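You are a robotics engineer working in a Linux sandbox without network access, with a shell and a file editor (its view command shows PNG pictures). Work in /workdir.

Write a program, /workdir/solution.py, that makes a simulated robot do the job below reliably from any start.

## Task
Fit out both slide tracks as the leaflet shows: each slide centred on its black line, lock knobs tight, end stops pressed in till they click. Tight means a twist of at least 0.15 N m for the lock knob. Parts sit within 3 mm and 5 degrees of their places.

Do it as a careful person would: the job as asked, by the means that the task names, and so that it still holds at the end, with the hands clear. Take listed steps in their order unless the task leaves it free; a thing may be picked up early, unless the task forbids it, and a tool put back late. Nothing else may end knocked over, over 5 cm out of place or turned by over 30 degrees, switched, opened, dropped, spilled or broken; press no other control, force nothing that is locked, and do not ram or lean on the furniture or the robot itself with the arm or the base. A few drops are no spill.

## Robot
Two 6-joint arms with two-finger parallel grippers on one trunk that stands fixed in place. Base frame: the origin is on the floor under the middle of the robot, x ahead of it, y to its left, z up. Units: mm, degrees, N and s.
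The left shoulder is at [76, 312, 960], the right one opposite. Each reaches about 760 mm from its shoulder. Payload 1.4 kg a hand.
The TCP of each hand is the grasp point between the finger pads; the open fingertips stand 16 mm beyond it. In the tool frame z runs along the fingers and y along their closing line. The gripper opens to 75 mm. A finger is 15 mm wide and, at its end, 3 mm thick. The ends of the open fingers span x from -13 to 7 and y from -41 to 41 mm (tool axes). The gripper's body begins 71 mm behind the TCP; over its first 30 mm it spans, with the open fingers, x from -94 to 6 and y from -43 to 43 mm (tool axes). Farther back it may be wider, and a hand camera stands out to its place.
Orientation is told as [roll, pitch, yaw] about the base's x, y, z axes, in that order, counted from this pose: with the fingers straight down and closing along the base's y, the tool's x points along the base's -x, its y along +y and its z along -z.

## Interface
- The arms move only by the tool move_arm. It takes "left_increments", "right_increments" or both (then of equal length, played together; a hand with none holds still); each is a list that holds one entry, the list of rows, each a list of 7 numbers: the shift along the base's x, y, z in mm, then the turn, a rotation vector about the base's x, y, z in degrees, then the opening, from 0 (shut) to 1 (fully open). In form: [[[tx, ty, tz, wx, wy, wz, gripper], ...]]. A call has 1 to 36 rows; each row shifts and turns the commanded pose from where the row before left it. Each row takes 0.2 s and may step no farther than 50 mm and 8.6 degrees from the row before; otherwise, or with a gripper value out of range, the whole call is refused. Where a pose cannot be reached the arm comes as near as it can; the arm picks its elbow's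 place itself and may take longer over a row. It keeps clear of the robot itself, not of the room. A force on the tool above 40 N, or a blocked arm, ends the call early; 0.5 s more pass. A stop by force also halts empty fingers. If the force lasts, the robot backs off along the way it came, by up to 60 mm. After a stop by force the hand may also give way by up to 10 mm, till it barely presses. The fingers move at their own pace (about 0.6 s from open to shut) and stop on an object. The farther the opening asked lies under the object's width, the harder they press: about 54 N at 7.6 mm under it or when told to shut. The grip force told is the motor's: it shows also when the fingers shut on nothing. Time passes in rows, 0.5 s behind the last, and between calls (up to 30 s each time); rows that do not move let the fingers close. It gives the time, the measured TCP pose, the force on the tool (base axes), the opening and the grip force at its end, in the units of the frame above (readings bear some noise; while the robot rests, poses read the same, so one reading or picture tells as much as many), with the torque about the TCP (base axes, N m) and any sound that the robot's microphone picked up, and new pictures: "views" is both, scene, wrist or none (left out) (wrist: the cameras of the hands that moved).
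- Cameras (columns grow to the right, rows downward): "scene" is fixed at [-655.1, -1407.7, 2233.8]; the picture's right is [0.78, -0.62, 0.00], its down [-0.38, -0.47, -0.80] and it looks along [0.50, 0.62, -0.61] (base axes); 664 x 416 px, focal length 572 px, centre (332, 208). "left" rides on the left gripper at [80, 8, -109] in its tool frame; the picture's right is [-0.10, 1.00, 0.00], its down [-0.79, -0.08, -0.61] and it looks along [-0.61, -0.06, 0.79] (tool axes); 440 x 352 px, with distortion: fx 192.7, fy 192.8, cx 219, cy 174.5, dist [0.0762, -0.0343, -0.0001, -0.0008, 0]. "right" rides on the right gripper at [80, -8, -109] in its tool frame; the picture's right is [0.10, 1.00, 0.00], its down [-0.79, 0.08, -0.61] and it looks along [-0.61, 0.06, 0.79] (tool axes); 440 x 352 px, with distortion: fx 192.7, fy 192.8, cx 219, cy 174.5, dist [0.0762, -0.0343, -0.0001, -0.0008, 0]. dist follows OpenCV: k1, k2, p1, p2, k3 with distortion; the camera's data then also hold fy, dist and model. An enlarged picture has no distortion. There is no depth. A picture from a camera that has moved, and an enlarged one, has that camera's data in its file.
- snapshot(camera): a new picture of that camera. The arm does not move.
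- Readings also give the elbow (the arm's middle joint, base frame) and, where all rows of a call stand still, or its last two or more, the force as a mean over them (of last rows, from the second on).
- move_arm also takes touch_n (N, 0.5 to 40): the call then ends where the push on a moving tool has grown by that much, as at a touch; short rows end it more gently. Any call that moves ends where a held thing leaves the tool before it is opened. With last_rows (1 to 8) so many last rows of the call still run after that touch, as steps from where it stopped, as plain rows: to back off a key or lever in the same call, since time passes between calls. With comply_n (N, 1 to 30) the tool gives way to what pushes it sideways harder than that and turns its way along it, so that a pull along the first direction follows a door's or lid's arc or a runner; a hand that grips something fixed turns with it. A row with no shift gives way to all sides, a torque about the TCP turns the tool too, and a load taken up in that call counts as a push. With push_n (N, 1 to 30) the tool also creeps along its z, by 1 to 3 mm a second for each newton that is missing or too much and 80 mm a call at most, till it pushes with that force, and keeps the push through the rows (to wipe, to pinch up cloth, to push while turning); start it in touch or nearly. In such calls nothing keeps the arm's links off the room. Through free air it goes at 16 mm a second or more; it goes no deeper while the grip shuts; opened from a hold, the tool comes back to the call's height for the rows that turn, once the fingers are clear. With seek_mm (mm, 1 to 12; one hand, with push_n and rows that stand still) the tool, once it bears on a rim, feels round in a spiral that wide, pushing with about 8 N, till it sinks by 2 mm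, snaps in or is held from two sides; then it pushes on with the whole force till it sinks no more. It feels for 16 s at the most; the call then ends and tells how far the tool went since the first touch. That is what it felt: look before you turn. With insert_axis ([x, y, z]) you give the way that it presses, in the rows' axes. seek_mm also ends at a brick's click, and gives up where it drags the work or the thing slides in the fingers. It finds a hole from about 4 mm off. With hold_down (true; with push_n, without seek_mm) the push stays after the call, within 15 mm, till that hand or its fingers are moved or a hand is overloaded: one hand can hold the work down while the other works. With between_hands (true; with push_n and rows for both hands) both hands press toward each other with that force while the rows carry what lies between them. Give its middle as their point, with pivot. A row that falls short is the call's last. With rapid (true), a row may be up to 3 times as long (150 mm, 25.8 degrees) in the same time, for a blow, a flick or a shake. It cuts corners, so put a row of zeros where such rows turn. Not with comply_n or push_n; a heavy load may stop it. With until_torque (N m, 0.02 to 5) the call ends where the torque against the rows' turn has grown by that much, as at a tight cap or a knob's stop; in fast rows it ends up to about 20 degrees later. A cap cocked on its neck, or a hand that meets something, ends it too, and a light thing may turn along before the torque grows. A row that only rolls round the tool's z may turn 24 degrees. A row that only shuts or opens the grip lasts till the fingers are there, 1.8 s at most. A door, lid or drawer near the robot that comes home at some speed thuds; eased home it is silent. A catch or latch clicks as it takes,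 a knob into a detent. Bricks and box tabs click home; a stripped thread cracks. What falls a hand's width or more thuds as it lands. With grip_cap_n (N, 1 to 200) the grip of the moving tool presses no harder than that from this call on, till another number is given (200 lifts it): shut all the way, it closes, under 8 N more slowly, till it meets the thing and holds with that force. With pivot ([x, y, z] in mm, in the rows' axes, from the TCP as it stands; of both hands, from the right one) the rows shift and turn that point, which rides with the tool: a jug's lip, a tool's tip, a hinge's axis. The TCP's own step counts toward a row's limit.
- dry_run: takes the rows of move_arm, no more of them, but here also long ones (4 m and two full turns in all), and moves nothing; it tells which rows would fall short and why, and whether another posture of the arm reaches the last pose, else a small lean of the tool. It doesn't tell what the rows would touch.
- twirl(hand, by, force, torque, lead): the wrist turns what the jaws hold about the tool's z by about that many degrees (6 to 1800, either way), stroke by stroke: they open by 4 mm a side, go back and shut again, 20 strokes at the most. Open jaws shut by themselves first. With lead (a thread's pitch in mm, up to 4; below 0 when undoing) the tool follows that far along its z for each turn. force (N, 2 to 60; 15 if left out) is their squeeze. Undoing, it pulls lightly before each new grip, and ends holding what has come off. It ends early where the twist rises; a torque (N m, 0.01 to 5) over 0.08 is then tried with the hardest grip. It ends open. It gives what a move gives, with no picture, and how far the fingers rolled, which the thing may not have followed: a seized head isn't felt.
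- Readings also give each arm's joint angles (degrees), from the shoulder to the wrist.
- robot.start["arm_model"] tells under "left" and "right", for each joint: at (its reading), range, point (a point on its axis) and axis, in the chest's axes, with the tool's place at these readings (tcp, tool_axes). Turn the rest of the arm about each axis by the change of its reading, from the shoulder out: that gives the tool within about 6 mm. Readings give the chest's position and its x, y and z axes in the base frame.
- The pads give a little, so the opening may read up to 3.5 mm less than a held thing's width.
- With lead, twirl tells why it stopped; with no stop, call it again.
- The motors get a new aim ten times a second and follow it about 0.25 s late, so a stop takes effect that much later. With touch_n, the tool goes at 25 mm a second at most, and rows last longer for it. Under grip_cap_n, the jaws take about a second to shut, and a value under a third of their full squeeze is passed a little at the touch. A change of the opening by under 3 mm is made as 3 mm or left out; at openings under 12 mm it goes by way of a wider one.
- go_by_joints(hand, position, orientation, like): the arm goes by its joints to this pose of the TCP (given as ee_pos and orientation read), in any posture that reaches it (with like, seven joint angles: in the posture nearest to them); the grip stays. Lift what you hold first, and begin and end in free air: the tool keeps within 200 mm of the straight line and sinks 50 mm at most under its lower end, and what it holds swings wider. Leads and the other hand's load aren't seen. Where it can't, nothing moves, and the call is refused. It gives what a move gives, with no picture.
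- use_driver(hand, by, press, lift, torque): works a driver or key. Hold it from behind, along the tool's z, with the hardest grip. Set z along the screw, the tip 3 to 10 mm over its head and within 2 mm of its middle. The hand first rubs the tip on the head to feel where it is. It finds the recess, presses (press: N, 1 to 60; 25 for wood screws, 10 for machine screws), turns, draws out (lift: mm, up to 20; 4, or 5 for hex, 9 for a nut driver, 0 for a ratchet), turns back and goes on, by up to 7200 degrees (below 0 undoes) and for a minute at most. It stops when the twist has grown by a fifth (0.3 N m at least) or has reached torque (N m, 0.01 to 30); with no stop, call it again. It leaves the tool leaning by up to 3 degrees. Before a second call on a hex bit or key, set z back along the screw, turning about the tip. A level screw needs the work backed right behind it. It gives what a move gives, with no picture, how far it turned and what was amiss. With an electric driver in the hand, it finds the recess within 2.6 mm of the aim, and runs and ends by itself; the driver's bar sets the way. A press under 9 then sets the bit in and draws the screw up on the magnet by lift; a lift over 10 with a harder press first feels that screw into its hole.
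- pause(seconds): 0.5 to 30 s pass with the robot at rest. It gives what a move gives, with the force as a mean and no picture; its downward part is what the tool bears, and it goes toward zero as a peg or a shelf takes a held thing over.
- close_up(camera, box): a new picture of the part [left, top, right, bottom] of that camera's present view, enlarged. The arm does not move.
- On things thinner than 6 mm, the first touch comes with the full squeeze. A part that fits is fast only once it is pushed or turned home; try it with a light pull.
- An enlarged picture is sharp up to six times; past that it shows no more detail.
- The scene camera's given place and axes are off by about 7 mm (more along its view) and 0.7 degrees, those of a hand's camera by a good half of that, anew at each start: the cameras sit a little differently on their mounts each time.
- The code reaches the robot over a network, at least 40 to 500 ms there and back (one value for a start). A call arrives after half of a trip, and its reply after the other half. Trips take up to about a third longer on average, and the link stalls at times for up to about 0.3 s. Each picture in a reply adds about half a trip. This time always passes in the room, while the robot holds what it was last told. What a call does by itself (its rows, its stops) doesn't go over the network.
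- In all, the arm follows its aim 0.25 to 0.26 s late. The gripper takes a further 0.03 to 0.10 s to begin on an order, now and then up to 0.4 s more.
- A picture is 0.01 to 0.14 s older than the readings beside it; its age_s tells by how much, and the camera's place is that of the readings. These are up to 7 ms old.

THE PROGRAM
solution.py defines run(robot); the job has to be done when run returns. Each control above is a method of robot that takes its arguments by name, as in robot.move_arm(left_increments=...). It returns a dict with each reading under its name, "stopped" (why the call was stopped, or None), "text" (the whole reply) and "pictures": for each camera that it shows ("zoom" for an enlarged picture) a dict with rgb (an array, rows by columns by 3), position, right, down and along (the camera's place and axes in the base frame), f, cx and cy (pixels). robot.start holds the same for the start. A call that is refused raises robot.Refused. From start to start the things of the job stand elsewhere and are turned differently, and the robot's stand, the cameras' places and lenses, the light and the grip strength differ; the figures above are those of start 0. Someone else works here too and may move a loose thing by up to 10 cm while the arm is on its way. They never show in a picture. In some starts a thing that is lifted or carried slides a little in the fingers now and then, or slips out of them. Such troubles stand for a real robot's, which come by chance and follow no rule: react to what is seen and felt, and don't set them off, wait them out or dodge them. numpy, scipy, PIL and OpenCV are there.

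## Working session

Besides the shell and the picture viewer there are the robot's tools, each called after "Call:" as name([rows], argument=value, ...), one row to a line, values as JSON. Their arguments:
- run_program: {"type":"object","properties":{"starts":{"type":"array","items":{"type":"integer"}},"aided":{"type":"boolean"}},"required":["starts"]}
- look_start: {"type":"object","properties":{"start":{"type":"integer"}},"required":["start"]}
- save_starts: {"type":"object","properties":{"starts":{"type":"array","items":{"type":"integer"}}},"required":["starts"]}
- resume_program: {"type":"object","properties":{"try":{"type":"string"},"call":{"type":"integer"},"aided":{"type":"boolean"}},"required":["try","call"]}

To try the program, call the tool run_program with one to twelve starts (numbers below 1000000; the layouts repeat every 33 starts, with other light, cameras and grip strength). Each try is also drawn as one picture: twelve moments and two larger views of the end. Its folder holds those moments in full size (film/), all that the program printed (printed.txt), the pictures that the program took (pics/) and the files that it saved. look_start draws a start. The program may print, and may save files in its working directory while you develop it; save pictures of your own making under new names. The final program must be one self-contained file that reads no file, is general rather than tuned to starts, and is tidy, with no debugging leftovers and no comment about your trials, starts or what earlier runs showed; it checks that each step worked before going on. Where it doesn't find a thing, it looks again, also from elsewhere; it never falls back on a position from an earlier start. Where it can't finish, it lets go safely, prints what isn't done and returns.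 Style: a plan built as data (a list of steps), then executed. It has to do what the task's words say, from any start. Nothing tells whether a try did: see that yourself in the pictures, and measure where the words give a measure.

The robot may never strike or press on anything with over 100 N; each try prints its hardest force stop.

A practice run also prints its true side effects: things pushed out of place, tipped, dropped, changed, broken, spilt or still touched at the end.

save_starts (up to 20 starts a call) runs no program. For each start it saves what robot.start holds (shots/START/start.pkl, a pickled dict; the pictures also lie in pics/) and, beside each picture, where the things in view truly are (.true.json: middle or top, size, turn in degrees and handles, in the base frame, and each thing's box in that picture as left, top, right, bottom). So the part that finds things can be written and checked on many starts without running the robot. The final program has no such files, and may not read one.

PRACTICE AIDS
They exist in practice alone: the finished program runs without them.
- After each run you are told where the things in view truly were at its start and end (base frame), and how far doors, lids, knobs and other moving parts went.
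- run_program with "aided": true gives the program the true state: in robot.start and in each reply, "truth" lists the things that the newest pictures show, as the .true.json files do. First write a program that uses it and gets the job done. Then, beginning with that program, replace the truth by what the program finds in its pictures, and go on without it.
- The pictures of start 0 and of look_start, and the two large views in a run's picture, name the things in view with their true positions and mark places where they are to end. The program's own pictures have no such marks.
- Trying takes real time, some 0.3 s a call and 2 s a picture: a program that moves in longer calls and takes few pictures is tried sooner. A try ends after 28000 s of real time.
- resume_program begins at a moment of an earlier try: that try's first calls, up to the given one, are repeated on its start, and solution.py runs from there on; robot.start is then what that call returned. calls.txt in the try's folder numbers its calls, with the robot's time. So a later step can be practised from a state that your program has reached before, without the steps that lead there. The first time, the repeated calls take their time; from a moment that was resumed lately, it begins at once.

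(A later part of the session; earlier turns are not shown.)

Call:
run_program(starts=[2,3,5,6,7,8,10,12,14,16,19,4], aided=true)

```text
start 2: the program ran to its end; ended at 223 s after 106 calls; force stops 0; side effects: track stop2 is still touched; picture: runs/030_start2/film.png
truly, at the start (base frame, mm): snap slide middle [296.0, -349.0, 752.0], turned 0.0 degrees; hinge car middle [501.0, -208.0, 762.0], turned 19.0 degrees; eye slide middle [604.0, -188.0, 760.0], turned 155.0 degrees; snap slide middle [331.0, -90.0, 752.0], turned 22.0 degrees; hinge car middle [388.0, -203.0, 762.0], turned -4.0 degrees; eye slide middle [592.0, -305.0, 760.0], turned 133.0 degrees; lock knob middle [522.0, 538.0, 752.0], turned 65.0 degrees; lock knob middle [647.0, 374.0, 753.0], turned -172.0 degrees; end stop middle [378.0, 418.0, 751.0], turned 49.0 degrees; end stop middle [324.0, 488.0, 751.0], turned 128.0 degrees; end stop middle [437.0, 417.0, 751.0], turned 166.0 degrees; end stop middle [398.0, 485.0, 751.0], turned -101.0 degrees; hood bow middle [490.0, -429.0, 836.0], turned 0.0 degrees; hood bow middle [490.0, -501.0, 836.0], turned 0.0 degrees; thumb nut middle [328.0, -650.0, 750.0], turned -90.0 degrees; teak pad middle [490.0, -570.0, 750.0], turned -90.0 degrees
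truly, at the end (base frame, mm): snap slide middle [296.0, -349.0, 752.0], turned 0.0 degrees; hinge car middle [501.0, -208.0, 762.0], turned 19.0 degrees; eye slide middle [604.0, -188.0, 760.0], turned 155.0 degrees; snap slide middle [331.0, -90.0, 752.0], turned 22.0 degrees; hinge car middle [388.0, -203.0, 762.0], turned -4.0 degrees; eye slide middle [592.0, -305.0, 760.0], turned 133.0 degrees; lock knob middle [522.0, 538.0, 752.0], turned 65.0 degrees; lock knob middle [647.0, 374.0, 753.0], turned -172.0 degrees; end stop middle [378.0, 418.0, 751.0], turned 49.0 degrees; end stop middle [324.0, 488.0, 751.0], turned 128.0 degrees; end stop middle [437.0, 416.0, 794.0], turned 166.0 degrees; end stop middle [398.0, 485.0, 751.0], turned -101.0 degrees; hood bow middle [490.0, -429.0, 836.0], turned 0.0 degrees; hood bow middle [490.0, -501.0, 836.0], turned 0.0 degrees; webbing roll middle [750.0, 450.0, 753.0], turned 180.0 degrees; thumb nut middle [328.0, -650.0, 750.0], turned -90.0 degrees

start 3: the program ran to its end; ended at 223 s after 94 calls; force stops 0; side effects: track stop0 is still touched; picture: runs/030_start3/film.png
truly, at the start (base frame, mm): snap slide middle [379.0, -406.0, 752.0], turned 75.0 degrees; hinge car middle [345.0, -252.0, 762.0], turned 153.0 degrees; eye slide middle [473.0, -395.0, 760.0], turned -71.0 degrees; snap slide middle [465.0, -515.0, 752.0], turned -83.0 degrees; hinge car middle [573.0, -366.0, 762.0], turned 33.0 degrees; eye slide middle [570.0, -463.0, 760.0], turned -6.0 degrees; lock knob middle [658.0, 296.0, 752.0], turned -10.0 degrees; lock knob middle [519.0, 142.0, 752.0], turned 117.0 degrees; end stop middle [370.0, 99.0, 751.0], turned -113.0 degrees; end stop middle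 [325.0, 255.0, 751.0], turned -124.0 degrees; end stop middle [340.0, 152.0, 751.0], turned -18.0 degrees; end stop middle [414.0, 201.0, 751.0], turned -90.0 degrees; slide track leaflet middle [724.0, -85.0, 873.0], turned -89.0 degrees
truly, at the end (base frame, mm): snap slide middle [379.0, -406.0, 752.0], turned 75.0 degrees; hinge car middle [345.0, -252.0, 762.0], turned 153.0 degrees; eye slide middle [473.0, -395.0, 760.0], turned -71.0 degrees; snap slide middle [465.0, -515.0, 752.0], turned -83.0 degrees; hinge car middle [573.0, -366.0, 762.0], turned 33.0 degrees; eye slide middle [570.0, -463.0, 760.0], turned -6.0 degrees; lock knob middle [658.0, 296.0, 752.0], turned -10.0 degrees; lock knob middle [519.0, 142.0, 752.0], turned 117.0 degrees; end stop middle [369.0, 98.0, 797.0], turned -113.0 degrees; end stop middle [325.0, 255.0, 751.0], turned -124.0 degrees; end stop middle [340.0, 152.0, 751.0], turned -18.0 degrees; end stop middle [414.0, 201.0, 751.0], turned -90.0 degrees; hood bow middle [490.0, -629.0, 836.0], turned 0.0 degrees; hood bow middle [490.0, -701.0, 836.0], turned 0.0 degrees; slide track leaflet middle [724.0, -85.0, 873.0], turned -89.0 degrees; webbing roll middle [750.0, 250.0, 753.0], turned 180.0 degrees

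start 5: the program ran to its end; ended at 208 s after 101 calls; force stops 0; side effects: track stop2 is still touched; picture: runs/030_start5/film.png
truly, at the start (base frame, mm): snap slide middle [274.0, -419.0, 752.0], turned 10.0 degrees; hinge car middle [288.0, -253.0, 762.0], turned 15.0 degrees; eye slide middle [366.0, -555.0, 760.0], turned 136.0 degrees; snap slide middle [549.0, -429.0, 752.0], turned -42.0 degrees; hinge car middle [318.0, -496.0, 762.0], turned 175.0 degrees; eye slide middle [615.0, -459.0, 760.0], turned -112.0 degrees; lock knob middle [567.0, 198.0, 752.0], turned -43.0 degrees; lock knob middle [490.0, 131.0, 752.0], turned 55.0 degrees; end stop middle [300.0, 137.0, 751.0], turned -62.0 degrees; end stop middle [286.0, 215.0, 751.0], turned -33.0 degrees; end stop middle [400.0, 120.0, 751.0], turned 145.0 degrees; end stop middle [394.0, 209.0, 751.0], turned 141.0 degrees; slide track leaflet middle [672.0, -147.0, 873.0], turned -92.0 degrees
truly, at the end (base frame, mm): snap slide middle [274.0, -419.0, 752.0], turned 10.0 degrees; hinge car middle [288.0, -253.0, 762.0], turned 15.0 degrees; eye slide middle [366.0, -555.0, 760.0], turned 136.0 degrees; snap slide middle [549.0, -429.0, 752.0], turned -42.0 degrees; hinge car middle [318.0, -496.0, 762.0], turned 175.0 degrees; eye slide middle [615.0, -459.0, 760.0], turned -112.0 degrees; lock knob middle [567.0, 198.0, 752.0], turned -43.0 degrees; lock knob middle [490.0, 131.0, 752.0], turned 55.0 degrees; end stop middle [300.0, 137.0, 751.0], turned -62.0 degrees; end stop middle [286.0, 215.0, 751.0], turned -33.0 degrees; end stop middle [399.0, 120.0, 795.0], turned 146.0 degrees; end stop middle [394.0, 209.0, 751.0], turned 141.0 degrees; webbing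 roll middle [700.0, 200.0, 753.0], turned 180.0 degrees; hood bow middle [440.0, -679.0, 836.0], turned 0.0 degrees; slide track leaflet middle [672.0, -147.0, 873.0], turned -92.0 degrees; hood bow middle [440.0, -751.0, 836.0], turned 0.0 degrees

start 6: the program ran to its end; ended at 356 s after 172 calls; force stops 0; side effects: track stop2 is still touched; picture: runs/030_start6/film.png
truly, at the start (base frame, mm): snap slide middle [341.0, 129.0, 752.0], turned -117.0 degrees; hinge car middle [340.0, -346.0, 762.0], turned -172.0 degrees; eye slide middle [677.0, -222.0, 760.0], turned 33.0 degrees; snap slide middle [634.0, -408.0, 752.0], turned 134.0 degrees; hinge car middle [352.0, -225.0, 762.0], turned 40.0 degrees; eye slide middle [575.0, -314.0, 760.0], turned -162.0 degrees; lock knob middle [624.0, 377.0, 752.0], turned -15.0 degrees; lock knob middle [582.0, 269.0, 752.0], turned 116.0 degrees; end stop middle [375.0, 318.0, 751.0], turned -46.0 degrees; end stop middle [328.0, 406.0, 751.0], turned 114.0 degrees; end stop middle [505.0, 314.0, 751.0], turned -111.0 degrees; end stop middle [442.0, 371.0, 751.0], turned 12.0 degrees
truly, at the end (base frame, mm): snap slide middle [341.0, 129.0, 752.0], turned -117.0 degrees; hinge car middle [340.0, -346.0, 762.0], turned -172.0 degrees; eye slide middle [677.0, -222.0, 760.0], turned 33.0 degrees; snap slide middle [634.0, -408.0, 752.0], turned 134.0 degrees; hinge car middle [352.0, -225.0, 762.0], turned 40.0 degrees; eye slide middle [575.0, -314.0, 760.0], turned -162.0 degrees; lock knob middle [624.0, 377.0, 752.0], turned -15.0 degrees; lock knob middle [582.0, 269.0, 752.0], turned 116.0 degrees; end stop middle [375.0, 318.0, 751.0], turned -46.0 degrees; end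 stop middle [328.0, 406.0, 751.0], turned 114.0 degrees; end stop middle [501.0, 313.0, 795.0], turned -111.0 degrees; end stop middle [442.0, 371.0, 751.0], turned 12.0 degrees; webbing roll middle [750.0, 350.0, 753.0], turned 180.0 degrees; hood bow middle [490.0, -529.0, 836.0], turned 0.0 degrees; hood bow middle [490.0, -601.0, 836.0], turned 0.0 degrees; slide track leaflet middle [739.0, 43.0, 873.0], turned -92.0 degrees

start 7: the program ran to its end; ended at 212 s after 100 calls; force stops 0; side effects: track stop2 is still touched; picture: runs/030_start7/film.png
truly, at the start (base frame, mm): snap slide middle [493.0, -307.0, 752.0], turned 176.0 degrees; hinge car middle [352.0, 105.0, 762.0], turned 15.0 degrees; eye slide middle [581.0, -228.0, 760.0], turned -65.0 degrees; snap slide middle [348.0, -142.0, 752.0], turned -89.0 degrees; hinge car middle [451.0, -195.0, 762.0], turned -41.0 degrees; eye slide middle [732.0, -220.0, 760.0], turned 91.0 degrees; lock knob middle [660.0, 529.0, 752.0], turned 108.0 degrees; lock knob middle [681.0, 332.0, 752.0], turned -23.0 degrees; end stop middle [316.0, 408.0, 751.0], turned -111.0 degrees; end stop middle [378.0, 378.0, 751.0], turned -87.0 degrees; end stop middle [494.0, 379.0, 751.0], turned -86.0 degrees; end stop middle [456.0, 511.0, 751.0], turned -117.0 degrees; hood bow middle [490.0, -429.0, 836.0], turned 0.0 degrees; hood bow middle [490.0, -501.0, 836.0], turned 0.0 degrees; thumb nut middle [328.0, -650.0, 750.0], turned -90.0 degrees; teak pad middle [490.0, -570.0, 750.0], turned -90.0 degrees
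truly, at the end (base frame, mm): snap slide middle [493.0, -307.0, 752.0], turned 176.0 degrees; hinge car middle [352.0, 105.0, 762.0], turned 15.0 degrees; eye slide middle [581.0, -228.0, 760.0], turned -65.0 degrees; snap slide middle [348.0, -142.0, 752.0], turned -89.0 degrees; hinge car middle [451.0, -195.0, 762.0], turned -41.0 degrees; eye slide middle [732.0, -220.0, 760.0], turned 91.0 degrees; lock knob middle [660.0, 529.0, 752.0], turned 108.0 degrees; lock knob middle [681.0, 332.0, 752.0], turned -23.0 degrees; end stop middle [316.0, 408.0, 751.0], turned -111.0 degrees; end stop middle [378.0, 378.0, 751.0], turned -87.0 degrees; end stop middle [492.0, 377.0, 794.0], turned -86.0 degrees; end stop middle [456.0, 511.0, 751.0], turned -117.0 degrees; webbing roll middle [750.0, 450.0, 753.0], turned 180.0 degrees; hood bow middle [490.0, -429.0, 836.0], turned 0.0 degrees; hood bow middle [490.0, -501.0, 836.0], turned 0.0 degrees; thumb nut middle [328.0, -650.0, 750.0], turned -90.0 degrees

start 8: the program ran to its end; ended at 222 s after 96 calls; force stops 0; side effects: track stop2 is still touched; picture: runs/030_start8/film.png
truly, at the start (base frame, mm): snap slide middle [347.0, -317.0, 752.0], turned -126.0 degrees; hinge car middle [343.0, -221.0, 762.0], turned -149.0 degrees; eye slide middle [519.0, -465.0, 760.0], turned 70.0 degrees; snap slide middle [398.0, -407.0, 752.0], turned 4.0 degrees; hinge car middle [359.0, -562.0, 762.0], turned 45.0 degrees; eye slide middle [710.0, -389.0, 760.0], turned 94.0 degrees; lock knob middle [578.0, 300.0, 752.0], turned 32.0 degrees; lock knob middle [731.0, 146.0, 752.0], turned 43.0 degrees; end stop middle [434.0, 221.0, 751.0], turned -115.0 degrees; end stop middle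 [387.0, 320.0, 751.0], turned -129.0 degrees; end stop middle [482.0, 171.0, 751.0], turned 72.0 degrees; end stop middle [498.0, 279.0, 751.0], turned -105.0 degrees; slide track leaflet middle [735.0, -136.0, 873.0], turned -91.0 degrees
truly, at the end (base frame, mm): snap slide middle [347.0, -317.0, 752.0], turned -126.0 degrees; hinge car middle [343.0, -221.0, 762.0], turned -149.0 degrees; eye slide middle [519.0, -465.0, 760.0], turned 70.0 degrees; snap slide middle [398.0, -407.0, 752.0], turned 4.0 degrees; hinge car middle [359.0, -562.0, 762.0], turned 45.0 degrees; eye slide middle [710.0, -389.0, 760.0], turned 94.0 degrees; lock knob middle [578.0, 300.0, 752.0], turned 32.0 degrees; end stop middle [434.0, 221.0, 751.0], turned -115.0 degrees; end stop middle [387.0, 320.0, 751.0], turned -129.0 degrees; end stop middle [498.0, 244.0, 793.0], turned 69.0 degrees; end stop middle [498.0, 279.0, 751.0], turned -105.0 degrees; webbing roll middle [750.0, 250.0, 753.0], turned 180.0 degrees; hood bow middle [490.0, -629.0, 836.0], turned 0.0 degrees; hood bow middle [490.0, -701.0, 836.0], turned 0.0 degrees; slide track leaflet middle [735.0, -136.0, 873.0], turned -91.0 degrees

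start 10: the program ran to its end; ended at 263 s after 111 calls; force stops 0; side effects: track stop2 is still touched; picture: runs/030_start10/film.png
truly, at the start (base frame, mm): snap slide middle [665.0, -144.0, 752.0], turned 137.0 degrees; hinge car middle [357.0, 120.0, 762.0], turned -85.0 degrees; eye slide middle [536.0, -351.0, 760.0], turned 147.0 degrees; snap slide middle [486.0, -203.0, 752.0], turned -141.0 degrees; hinge car middle [414.0, -223.0, 762.0], turned 47.0 degrees; eye slide middle [642.0, -288.0, 760.0], turned 87.0 degrees; lock knob middle [463.0, 514.0, 752.0], turned -146.0 degrees; lock knob middle [545.0, 409.0, 752.0], turned -174.0 degrees; end stop middle [376.0, 335.0, 751.0], turned 89.0 degrees; end stop middle [411.0, 438.0, 751.0], turned -118.0 degrees; end stop middle [635.0, 377.0, 751.0], turned 66.0 degrees; end stop middle [535.0, 528.0, 751.0], turned 65.0 degrees; hood bow middle [490.0, -429.0, 836.0], turned 0.0 degrees; hood bow middle [490.0, -501.0, 836.0], turned 0.0 degrees; thumb nut middle [328.0, -650.0, 750.0], turned -90.0 degrees; teak pad middle [490.0, -570.0, 750.0], turned -90.0 degrees
truly, at the end (base frame, mm): snap slide middle [665.0, -144.0, 752.0], turned 137.0 degrees; hinge car middle [357.0, 120.0, 762.0], turned -85.0 degrees; eye slide middle [536.0, -351.0, 760.0], turned 147.0 degrees; snap slide middle [486.0, -203.0, 752.0], turned -141.0 degrees; hinge car middle [414.0, -223.0, 762.0], turned 47.0 degrees; eye slide middle [642.0, -288.0, 760.0], turned 87.0 degrees; lock knob middle [463.0, 514.0, 752.0], turned -146.0 degrees; lock knob middle [545.0, 409.0, 752.0], turned -174.0 degrees; end stop middle [376.0, 335.0, 751.0], turned 89.0 degrees; end stop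 middle [411.0, 438.0, 751.0], turned -118.0 degrees; end stop middle [634.0, 376.0, 791.0], turned 66.0 degrees; end stop middle [535.0, 528.0, 751.0], turned 65.0 degrees; webbing roll middle [750.0, 450.0, 753.0], turned 180.0 degrees; slide track leaflet middle [741.0, 114.0, 873.0], turned -90.0 degrees; hood bow middle [490.0, -429.0, 836.0], turned 0.0 degrees; hood bow middle [490.0, -501.0, 836.0], turned 0.0 degrees

start 12: the program ran to its end; ended at 307 s after 123 calls; force stops 0; side effects: track stop2 is still touched; picture: runs/030_start12/film.png
truly, at the start (base frame, mm): snap slide middle [462.0, -490.0, 752.0], turned -88.0 degrees; hinge car middle [573.0, -433.0, 762.0], turned 137.0 degrees; eye slide middle [285.0, -465.0, 760.0], turned 62.0 degrees; snap slide middle [301.0, -269.0, 752.0], turned -101.0 degrees; hinge car middle [370.0, -474.0, 762.0], turned 126.0 degrees; eye slide middle [370.0, -348.0, 760.0], turned 7.0 degrees; lock knob middle [607.0, 370.0, 752.0], turned 13.0 degrees; lock knob middle [500.0, 242.0, 753.0], turned -4.0 degrees; end stop middle [262.0, 299.0, 751.0], turned -10.0 degrees; end stop middle [359.0, 274.0, 751.0], turned 138.0 degrees; end stop middle [435.0, 243.0, 751.0], turned -124.0 degrees; end stop middle [479.0, 331.0, 751.0], turned -108.0 degrees; hood bow middle [440.0, -579.0, 836.0], turned 0.0 degrees; slide track leaflet middle [684.0, -11.0, 873.0], turned -94.0 degrees
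truly, at the end (base frame, mm): snap slide middle [462.0, -490.0, 752.0], turned -88.0 degrees; hinge car middle [573.0, -433.0, 762.0], turned 137.0 degrees; eye slide middle [285.0, -465.0, 760.0], turned 62.0 degrees; snap slide middle [301.0, -269.0, 752.0], turned -101.0 degrees; hinge car middle [370.0, -474.0, 762.0], turned 126.0 degrees; eye slide middle [370.0, -348.0, 760.0], turned 7.0 degrees; lock knob middle [607.0, 370.0, 752.0], turned 13.0 degrees; lock knob middle [500.0, 242.0, 753.0], turned -4.0 degrees; end stop middle [262.0, 299.0, 751.0], turned -10.0 degrees; end stop middle [359.0, 274.0, 751.0], turned 138.0 degrees; end stop middle [434.0, 243.0, 794.0], turned -124.0 degrees; end stop middle [479.0, 331.0, 751.0], turned -108.0 degrees; webbing roll middle [700.0, 300.0, 753.0], turned 180.0 degrees; hood bow middle [440.0, -579.0, 836.0], turned 0.0 degrees; hood bow middle [440.0, -651.0, 836.0], turned 0.0 degrees; slide track leaflet middle [684.0, -11.0, 873.0], turned -94.0 degrees

start 14: the program ran to its end; ended at 436 s after 203 calls; force stops 0; side effects: track stop2 is still touched; picture: runs/030_start14/film.png
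truly, at the start (base frame, mm): snap slide middle [427.0, -195.0, 752.0], turned 40.0 degrees; hinge car middle [604.0, -240.0, 762.0], turned -172.0 degrees; eye slide middle [410.0, -281.0, 760.0], turned 133.0 degrees; snap slide middle [296.0, -259.0, 752.0], turned 29.0 degrees; hinge car middle [633.0, -324.0, 762.0], turned -48.0 degrees; eye slide middle [505.0, -192.0, 760.0], turned 163.0 degrees; lock knob middle [578.0, 466.0, 752.0], turned -49.0 degrees; lock knob middle [599.0, 391.0, 752.0], turned 132.0 degrees; end stop middle [321.0, 318.0, 751.0], turned 95.0 degrees; end stop middle [352.0, 488.0, 751.0], turned 33.0 degrees; end stop middle [472.0, 361.0, 751.0], turned -90.0 degrees; end stop middle [496.0, 523.0, 751.0], turned -141.0 degrees; hood bow middle [440.0, -429.0, 836.0], turned 0.0 degrees; hood bow middle [440.0, -501.0, 836.0], turned 0.0 degrees; teak pad middle [440.0, -570.0, 750.0], turned -90.0 degrees; thumb nut middle [278.0, -650.0, 750.0], turned -90.0 degrees
truly, at the end (base frame, mm): snap slide middle [427.0, -195.0, 752.0], turned 40.0 degrees; hinge car middle [604.0, -240.0, 762.0], turned -172.0 degrees; eye slide middle [410.0, -281.0, 760.0], turned 133.0 degrees; snap slide middle [296.0, -259.0, 752.0], turned 29.0 degrees; hinge car middle [633.0, -324.0, 762.0], turned -48.0 degrees; eye slide middle [505.0, -192.0, 760.0], turned 163.0 degrees; lock knob middle [578.0, 466.0, 752.0], turned -49.0 degrees; lock knob middle [599.0, 391.0, 752.0], turned 132.0 degrees; end stop middle [321.0, 318.0, 751.0], turned 95.0 degrees; end stop middle [352.0, 488.0, 751.0], turned 33.0 degrees; end stop middle [469.0, 360.0, 792.0], turned -90.0 degrees; end stop middle [496.0, 523.0, 751.0], turned -141.0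 degrees; webbing roll middle [700.0, 450.0, 753.0], turned 180.0 degrees; hood bow middle [440.0, -429.0, 836.0], turned 0.0 degrees; hood bow middle [440.0, -501.0, 836.0], turned 0.0 degrees; thumb nut middle [278.0, -650.0, 750.0], turned -90.0 degrees

start 16: the program ran to its end; ended at 279 s after 142 calls; force stops 0; side effects: track stop2 is still touched; picture: runs/030_start16/film.png
truly, at the start (base frame, mm): snap slide middle [352.0, -293.0, 752.0], turned -14.0 degrees; hinge car middle [296.0, -498.0, 762.0], turned 97.0 degrees; eye slide middle [482.0, -419.0, 760.0], turned 10.0 degrees; snap slide middle [581.0, -411.0, 752.0], turned 94.0 degrees; hinge car middle [370.0, -189.0, 762.0], turned 95.0 degrees; eye slide middle [658.0, -446.0, 760.0], turned 163.0 degrees; lock knob middle [553.0, 268.0, 749.0], turned -119.0 degrees; lock knob middle [543.0, 147.0, 752.0], turned -49.0 degrees; end stop middle [344.0, 122.0, 751.0], turned -98.0 degrees; end stop middle [325.0, 281.0, 751.0], turned 106.0 degrees; end stop middle [653.0, 185.0, 751.0], turned -86.0 degrees; end stop middle [325.0, 201.0, 751.0], turned -142.0 degrees; hood bow middle [490.0, -629.0, 836.0], turned 0.0 degrees; hood bow middle [490.0, -701.0, 836.0], turned 0.0 degrees; thumb nut middle [328.0, -850.0, 750.0], turned -90.0 degrees; teak pad middle [490.0, -770.0, 750.0], turned -90.0 degrees
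truly, at the end (base frame, mm): snap slide middle [352.0, -293.0, 752.0], turned -14.0 degrees; hinge car middle [296.0, -498.0, 762.0], turned 97.0 degrees; eye slide middle [482.0, -419.0, 760.0], turned 10.0 degrees; snap slide middle [581.0, -411.0, 752.0], turned 94.0 degrees; hinge car middle [370.0, -189.0, 762.0], turned 95.0 degrees; eye slide middle [658.0, -446.0, 760.0], turned 163.0 degrees; lock knob middle [553.0, 268.0, 749.0], turned -119.0 degrees; lock knob middle [543.0, 147.0, 752.0], turned -49.0 degrees; end stop middle [344.0, 122.0, 751.0], turned -98.0 degrees; end stop middle [325.0, 281.0, 751.0], turned 106.0 degrees; end stop middle [652.0, 184.0, 790.0], turned -86.0 degrees; end stop middle [325.0, 201.0, 751.0], turned -142.0 degrees; webbing roll middle [750.0, 250.0, 753.0], turned 180.0 degrees; slide track leaflet middle [726.0, -91.0, 873.0], turned -92.0 degrees; hood bow middle [490.0, -629.0, 836.0], turned 0.0 degrees; hood bow middle [490.0, -701.0, 836.0], turned 0.0 degrees

start 19: the program ran to its end; ended at 250 s after 114 calls; force stops 0; side effects: track stop2 is still touched; picture: runs/030_start19/film.png
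truly, at the start (base frame, mm): snap slide middle [212.0, -576.0, 752.0], turned -127.0 degrees; hinge car middle [213.0, -335.0, 762.0], turned -80.0 degrees; eye slide middle [407.0, -501.0, 760.0], turned 159.0 degrees; snap slide middle [375.0, -660.0, 752.0], turned -33.0 degrees; hinge car middle [478.0, -612.0, 762.0], turned 77.0 degrees; eye slide middle [284.0, -502.0, 760.0], turned -137.0 degrees; lock knob middle [515.0, 202.0, 752.0], turned 42.0 degrees; lock knob middle [663.0, 29.0, 752.0], turned 65.0 degrees; end stop middle [272.0, 160.0, 751.0], turned -173.0 degrees; end stop middle [324.0, 146.0, 751.0], turned 164.0 degrees; end stop middle [382.0, 113.0, 751.0], turned -120.0 degrees; end stop middle [266.0, 99.0, 751.0], turned -62.0 degrees; slide track leaflet middle [631.0, -243.0, 873.0], turned -95.0 degrees; hood bow middle [390.0, -729.0, 836.0], turned 0.0 degrees
truly, at the end (base frame, mm): snap slide middle [212.0, -576.0, 752.0], turned -127.0 degrees; hinge car middle [213.0, -335.0, 762.0], turned -80.0 degrees; eye slide middle [407.0, -501.0, 760.0], turned 159.0 degrees; snap slide middle [375.0, -660.0, 752.0], turned -33.0 degrees; hinge car middle [478.0, -612.0, 762.0], turned 77.0 degrees; eye slide middle [284.0, -502.0, 760.0], turned -137.0 degrees; lock knob middle [515.0, 202.0, 752.0], turned 42.0 degrees; lock knob middle [663.0, 29.0, 752.0], turned 65.0 degrees; end stop middle [272.0, 160.0, 751.0], turned -173.0 degrees; end stop middle [324.0, 146.0, 751.0], turned 164.0 degrees; end stop middle [382.0, 115.0, 797.0], turned -119.0 degrees; end stop middle [266.0, 99.0, 751.0], turned -62.0 degrees; webbing roll middle [650.0, 150.0, 753.0], turned 180.0 degrees; hood bow middle [390.0, -729.0, 836.0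], turned 0.0 degrees; hood bow middle [390.0, -801.0, 836.0], turned 0.0 degrees; slide track leaflet middle [631.0, -243.0, 873.0], turned -95.0 degrees

start 4: the program ran to its end; ended at 437 s after 214 calls; force stops 0; side effects: track stop2 is still touched; picture: runs/030_start4/film.png
truly, at the start (base frame, mm): snap slide middle [323.0, -35.0, 752.0], turned -44.0 degrees; hinge car middle [339.0, -272.0, 762.0], turned -174.0 degrees; eye slide middle [606.0, -450.0, 760.0], turned 168.0 degrees; snap slide middle [348.0, -336.0, 752.0], turned 28.0 degrees; hinge car middle [618.0, -546.0, 762.0], turned -138.0 degrees; eye slide middle [723.0, -411.0, 760.0], turned 26.0 degrees; lock knob middle [466.0, 205.0, 752.0], turned -147.0 degrees; lock knob middle [619.0, 100.0, 750.0], turned -101.0 degrees; end stop middle [353.0, 142.0, 751.0], turned -90.0 degrees; end stop middle [368.0, 326.0, 751.0], turned -170.0 degrees; end stop middle [525.0, 225.0, 751.0], turned -111.0 degrees; end stop middle [500.0, 321.0, 751.0], turned -123.0 degrees
truly, at the end (base frame, mm): snap slide middle [323.0, -35.0, 752.0], turned -44.0 degrees; hinge car middle [339.0, -272.0, 762.0], turned -174.0 degrees; eye slide middle [606.0, -450.0, 760.0], turned 168.0 degrees; snap slide middle [348.0, -336.0, 752.0], turned 28.0 degrees; hinge car middle [618.0, -546.0, 762.0], turned -138.0 degrees; eye slide middle [723.0, -411.0, 760.0], turned 26.0 degrees; lock knob middle [466.0, 205.0, 752.0], turned -147.0 degrees; lock knob middle [619.0, 100.0, 750.0], turned -101.0 degrees; end stop middle [353.0, 142.0, 751.0], turned -90.0 degrees; end stop middle [368.0, 326.0, 751.0], turned -170.0 degrees; end stop middle [524.0, 223.0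, 794.0], turned -111.0 degrees; end stop middle [500.0, 321.0, 751.0], turned -123.0 degrees; webbing roll middle [750.0, 250.0, 753.0], turned 180.0 degrees; hood bow middle [490.0, -629.0, 836.0], turned 0.0 degrees; hood bow middle [490.0, -701.0, 836.0], turned 0.0 degrees; slide track leaflet middle [747.0, -100.0, 873.0], turned -90.0 degrees
```

```bash
cd /workdir && grep -A25 CRASH runs/030_start2/dev.txt | head -60; ls runs | tail -15; wc -l src/*.py exp/dev.py
```

```text
 106  CRASH Traceback (most recent call last):
  File "solution.py", line 2168, in run
    try: _run(_REC.attach(robot))
         ~~~~^^^^^^^^^^^^^^^^^^^^
  File "solution.py", line 2039, in run
    if not carry_out(robot, fitter, step):
           ~~~~~~~~~^^^^^^^^^^^^^^^^^^^^^
  File "solution.py", line 2159, in carry_out
    L('STEP',step.text,f'[real {time.time() - _T0:.0f}]'); save(fitter,'before step',step=PLAN.index(step)); return _co(robot,fitter,step)
                                                                                                                    ~~~^^^^^^^^^^^^^^^^^^^
  File "solution.py", line 2027, in carry_out
    trouble = attempt(robot, step.action, fitter, *step.arguments)
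  File "solution.py", line 2162, in attempt
    t=_at(robot,action,*a)
  File "solution.py", line 2018, in attempt
    action(*arguments)
    ~~~~~~^^^^^^^^^^^^
  File "solution.py", line 1827, in fit_stop
    arm, target = self.fetch(self.loose(END_STOP, above), above)
                  ~~~~~~~~~~^^^^^^^^^^^^^^^^^^^^^^^^^^^^^^^^^^^^
  File "solution.py", line 1574, in fetch
    self.pick(part, carry)
    ~~~~~~~~~^^^^^^^^^^^^^
  File "solution.py", line 2093, in w
    try: r = fn(self, *a, **k)
             ~~^^^^^^^^^^^^^^^
028_start5
028_start9
029_start8
030_start10
030_start12
030_start14
030_start16
030_start19
030_start2
030_start3
030_start4
030_start5
030_start6
030_start7
030_start8
   120 src/a_geom.py
   296 src/b_vision.py
   131 src/c_models.py
   240 src/d_arm.py
   460 src/e_bench.py
   115 src/f_plan.py
   216 src/g_hands.py
   406 src/h_fit.py
    60 src/z_run.py
   135 exp/dev.py
  2179 total
```

```bash
cd /workdir && cat exp/dev.py
```

```text
# ======================= development wrapper =======================
import pickle, time, os, functools, traceback, sys
np.set_printoptions(precision=2, suppress=True, linewidth=220)
_LOG = open('dev.txt', 'w'); _T0 = time.time(); _DEPTH = [0]
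def L(*a):
    _LOG.write(f'{_REC.n:4d} ' + ' ' * _DEPTH[0] + ' ' + ' '.join(str(x) for x in a) + '\n'); _LOG.flush()
class Rec:
    def __init__(s): s.n = 0; s.robot = None
    def attach(s, robot):
        s.robot = robot; s.start = robot.start; s.Refused = robot.Refused; s.f = open('calls.pkl', 'wb'); s.truth = robot.start.get('truth')
        s.dump('start', {}, robot.start); return s
    def dump(s, name, kw, rep):
        r = dict(rep)
        if 'pictures' in r: r['pictures'] = {k: {**p, 'rgb': cv2.imencode('.png', np.ascontiguousarray(p['rgb']), [cv2.IMWRITE_PNG_COMPRESSION, 1])[1]} for k, p in r['pictures'].items()}
        pickle.dump((s.n, name, kw, r), s.f); s.f.flush()
    def __getattr__(s, name):
        fn = getattr(s.robot, name)
        def call(**kw):
            try: rep = fn(**kw)
            except s.Refused as e:
                L('REFUSED', name, e); raise
            s.n += 1; s.dump(name, kw, rep); s.truth = rep.get('truth', s.truth)
            odd = {k: v for k, v in rep.items() if 'of its own' not in k and not k.startswith(('left_', 'right_', 'chest', 'left joints', 'right joints')) and k not in ('text', 'time_s', 'pictures', 'truth', 'stops so far') and v is not None}
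            if odd: L('>>', str({k: v for k, v in odd.items() if not k.startswith('stopped in')})[:130])
            return rep
        return call
_REC = Rec()
def _s(v):
    if isinstance(v, Fit): return f'Fit({v.score:.2f},{v.count},{_s(v.frame)})'
    if isinstance(v, Part): return f'<{v.kind.name} {_s(v.frame)}>'
    if isinstance(v, Kind): return v.name
    if isinstance(v, Arm): return v.hand
    if isinstance(v, np.ndarray):
        if v.shape == (4, 4): return f'{v[:3, 3].round(1)}{rotvec(v).round(1)}'
        return str(v.round(1)) if v.size <= 8 else f'arr{v.shape}'
    if isinstance(v, (list, tuple)): return '(' + ','.join(_s(x) for x in v[:4]) + (f',..{len(v)}' if len(v) > 4 else '') + ')'
    if isinstance(v, float): return f'{v:.2f}'
    if isinstance(v, (int, str, bool, np.bool_)) or v is None: return str(v)
    return type(v).__name__
def trace(cls, name, enter=False, post=None, args=True):
    fn = getattr(cls, name)
    @functools.wraps(fn)
    def w(self, *a, **k):
        head = name + (' ' + ' '.join(_s(x) for x in a) + ''.join(f' {n}={_s(x)}' for n, x in k.items()) if args else '')
        if enter: L(head + ' {', f'[real {time.time() - _T0:.0f}]')
        _DEPTH[0] += 1
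        try: r = fn(self, *a, **k)
        except Exception as e:
            _DEPTH[0] -= 1; L(name, 'RAISED', repr(e)); raise
        _DEPTH[0] -= 1
        L('}' if enter else head, '->', _s(r), post(self, r, *a, **k) if post else '')
        return r
    setattr(cls, name, w)
def _drive(s, r, path, *a, **k):
    return f"{s.hand[0]} t{s.reply['time_s']} n{len(path)} q{s.joints.round(0)} dq{s.joints - path[-1]} dp{(s.tool[:3, 3] - s.frames(path[-1])[-1][:3, 3]).round(1)} at{s.tool[:3, 3].round(1)} F{s.reply[s.hand + '_contact_force']} gap{s.gap} T{s.torque}"
trace(Arm, 'drive', post=_drive, args=False)
trace(Arm, 'grip', post=lambda s, r, *a, **k: f"gap {s.gap} force {s.reply[s.hand + '_finger_force']} at{s.tool[:3, 3].round(1)}")
trace(Arm, 'find_fingers', post=lambda s, r: offset(s.told_mount, s.mount))
trace(Bench, 'note', post=lambda s, r, arm, *a: f'mend at tool {difference(inv(arm.mend) @ arm.tool, arm.tool)}')
trace(Bench, 'see_leaflet', args=False, post=lambda s, r, *a: f'{s.leaflet_merit:.2f} {_s(s.leaflet[1])}')
trace(Bench, 'calibrate', True, post=lambda s, r, arm: f'{arm.errors} deck {_s(inv(s.deck))}')
trace(Bench, 'match', args=False, post=lambda s, r, arm, view, kind, *a, **k: kind.name)
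trace(Bench, 'identify', post=lambda s, r, *a: _truth(s, r) if r else ''); trace(Bench, 'survey', True)
trace(Hands, 'pick', True); trace(Hands, 'put_down', True); trace(Hands, 'locate', post=lambda s, r, arm, part, *a, **k: _s(part) + _truth(s, part))
trace(Hands, 'see_load', post=lambda s, r, arm, *a: _s(arm.held) + ' -> ' + _s(arm.tool @ arm.held) + _truth(s, Part(arm.load.kind, arm.tool @ arm.held)))
trace(Hands, 'lose'); trace(Arm, 'settle', args=False)
_plan = plan_carry
def plan_carry(b, part, *a, **k):
    t = time.time(); c = _plan(b, part, *a, **k)
    if c is None: L('PLAN none', _s(part)); return c
    L('PLAN', _s(part), c.arm.hand, 'w', c.width, 'o', round(c.opening), 'lean', _lean(part.frame @ c.pick), '>', _lean(c.target @ c.grip), 'to', _s(c.target), c.final, f'{time.time() - t:.1f}s')
    return c
def _lean(t): return round(math.degrees(math.acos(np.clip(-t[2, 2], -1, 1))))
_fs = fit_shape
def fit_shape(views, shape, *a, **k):
    f = _fs(views, shape, *a, **k); _LAST[0] = f; return f
_LAST = [None]
_BC={0:(560,0),1:(560,-50),2:(510,100),3:(510,-100),4:(510,-100),8:(510,-100),16:(510,-100),5:(460,-150),6:(510,0),11:(510,0),7:(510,100),9:(510,100),10:(510,100),12:(460,-50),14:(460,100),15:(460,0),17:(460,0),19:(410,-200),13:(460,50),18:(510,-100)}
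def _truth(b, part):
    s = f' last {_LAST[0].score:.2f}/{_LAST[0].count}'
    if not _REC.truth: return s
    c = np.array([*_BC[int(getattr(_REC.robot, '__dict__', {}).get('run', os.getcwd()).split('start')[-1]) % 33], 752])
    ts = [t for t in _REC.truth if t['name'] in part.kind.name]
    if not ts: return s
    t = min(ts, key=lambda t: norm(np.array(t['centre']) - c - part.middle))
    return s + f" TRUTH d{(part.middle - np.array(t['centre']) + c).round(1)} yaw {t['yaw']} tilt {t['tilt']}"
class _P(pickle.Pickler):
    def persistent_id(s, o):
        if o is _REC or isinstance(o, Rec): return '_REC'
        if isinstance(o, (Kind, Shape)): return next((n for n, v in globals().items() if v is o), None)
class _U(pickle.Unpickler):
    def persistent_load(s, n): return globals()[n]
    def find_class(s, m, n): return globals()[n] if n in globals() and isinstance(globals()[n], type) else super().find_class(m, n)
def _flat(o): return {k: v for k, v in o.__dict__.items()}
def save(b, note='', **extra):
    ix = lambda lst, o: next((i for i, x in enumerate(lst) if x is o), None)
    arms = [{**_flat(a), 'load': ix(b.parts, a.load), 'reply': {k: v for k, v in a.reply.items() if k != 'pictures'}} for a in b.arms]
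    st = {**_flat(b), 'arms': arms, 'parts': [_flat(p) for p in b.parts], 'busy': ix(b.arms, b.busy), 'shunned': []}
    with open(f'state_{_REC.n}.pkl', 'wb') as f: _P(f).dump((st, extra))
    L('SAVED', note, f'[real {time.time() - _T0:.0f}]')
def restore(cls, run, n):
    st, extra = _U(open(f'/workdir/runs/{run}/state_{n}.pkl', 'rb')).load(); _REC.n = n
    b = cls.__new__(cls); b.__dict__.update(st); b.parts = [Part(**p) for p in st['parts']]; b.arms = []
    for d in st['arms']:
        a = Arm.__new__(Arm); a.__dict__.update(d); a.load = None if d['load'] is None else b.parts[d['load']]; b.arms.append(a)
    b.busy = None if st['busy'] is None else b.arms[st['busy']]
    return b, extra
for _n in ('straddle','find_hole','press','insert','twist','tighten','recover','set_aside','draw_nearer'): trace(Fitter, _n, True)
trace(Fitter,'plan_twist',post=lambda s,r,*a: f'lean {_lean(r[1][0])}')
trace(Fitter,'enter',True); trace(Fitter,'cheapest',args=False,post=lambda s,r,*a: f'lean {_lean(r[1])}')
_co=carry_out
def carry_out(robot,fitter,step):
    L('STEP',step.text,f'[real {time.time() - _T0:.0f}]'); save(fitter,'before step',step=PLAN.index(step)); return _co(robot,fitter,step)
_at=attempt
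def attempt(robot,action,*a):
    t=_at(robot,action,*a)
    if t is not None: L('TROUBLE',repr(t)[:110],'' if isinstance(t,Trouble) else ''.join(traceback.format_exception(t)))
    return t
print=lambda *a: None if a[0].startswith('Trouble') else L('PRINT',*a)
_run=run
def run(robot):
    try: _run(_REC.attach(robot))
    except Exception: L('CRASH',traceback.format_exc())
    L('END',f'[real {time.time() - _T0:.0f}]')
def go_on(robot,runname,n,steps=None):
    _REC.attach(robot); b,ex=restore(Fitter,runname,n)
    try:
        for step in ([PLAN[i] for i in steps] if steps else PLAN[ex['step']:]):
            if not carry_out(_REC,b,step): L('FAILED'); break
        save(b,'end',step=len(PLAN))
    except Exception: L('CRASH',traceback.format_exc())
    L('END',f'[real {time.time() - _T0:.0f}]')
trace(Fitter, 'push', True); trace(Fitter, 'plan_push', post=lambda s, r, *a: f'lean {_lean(r[1])}')
```

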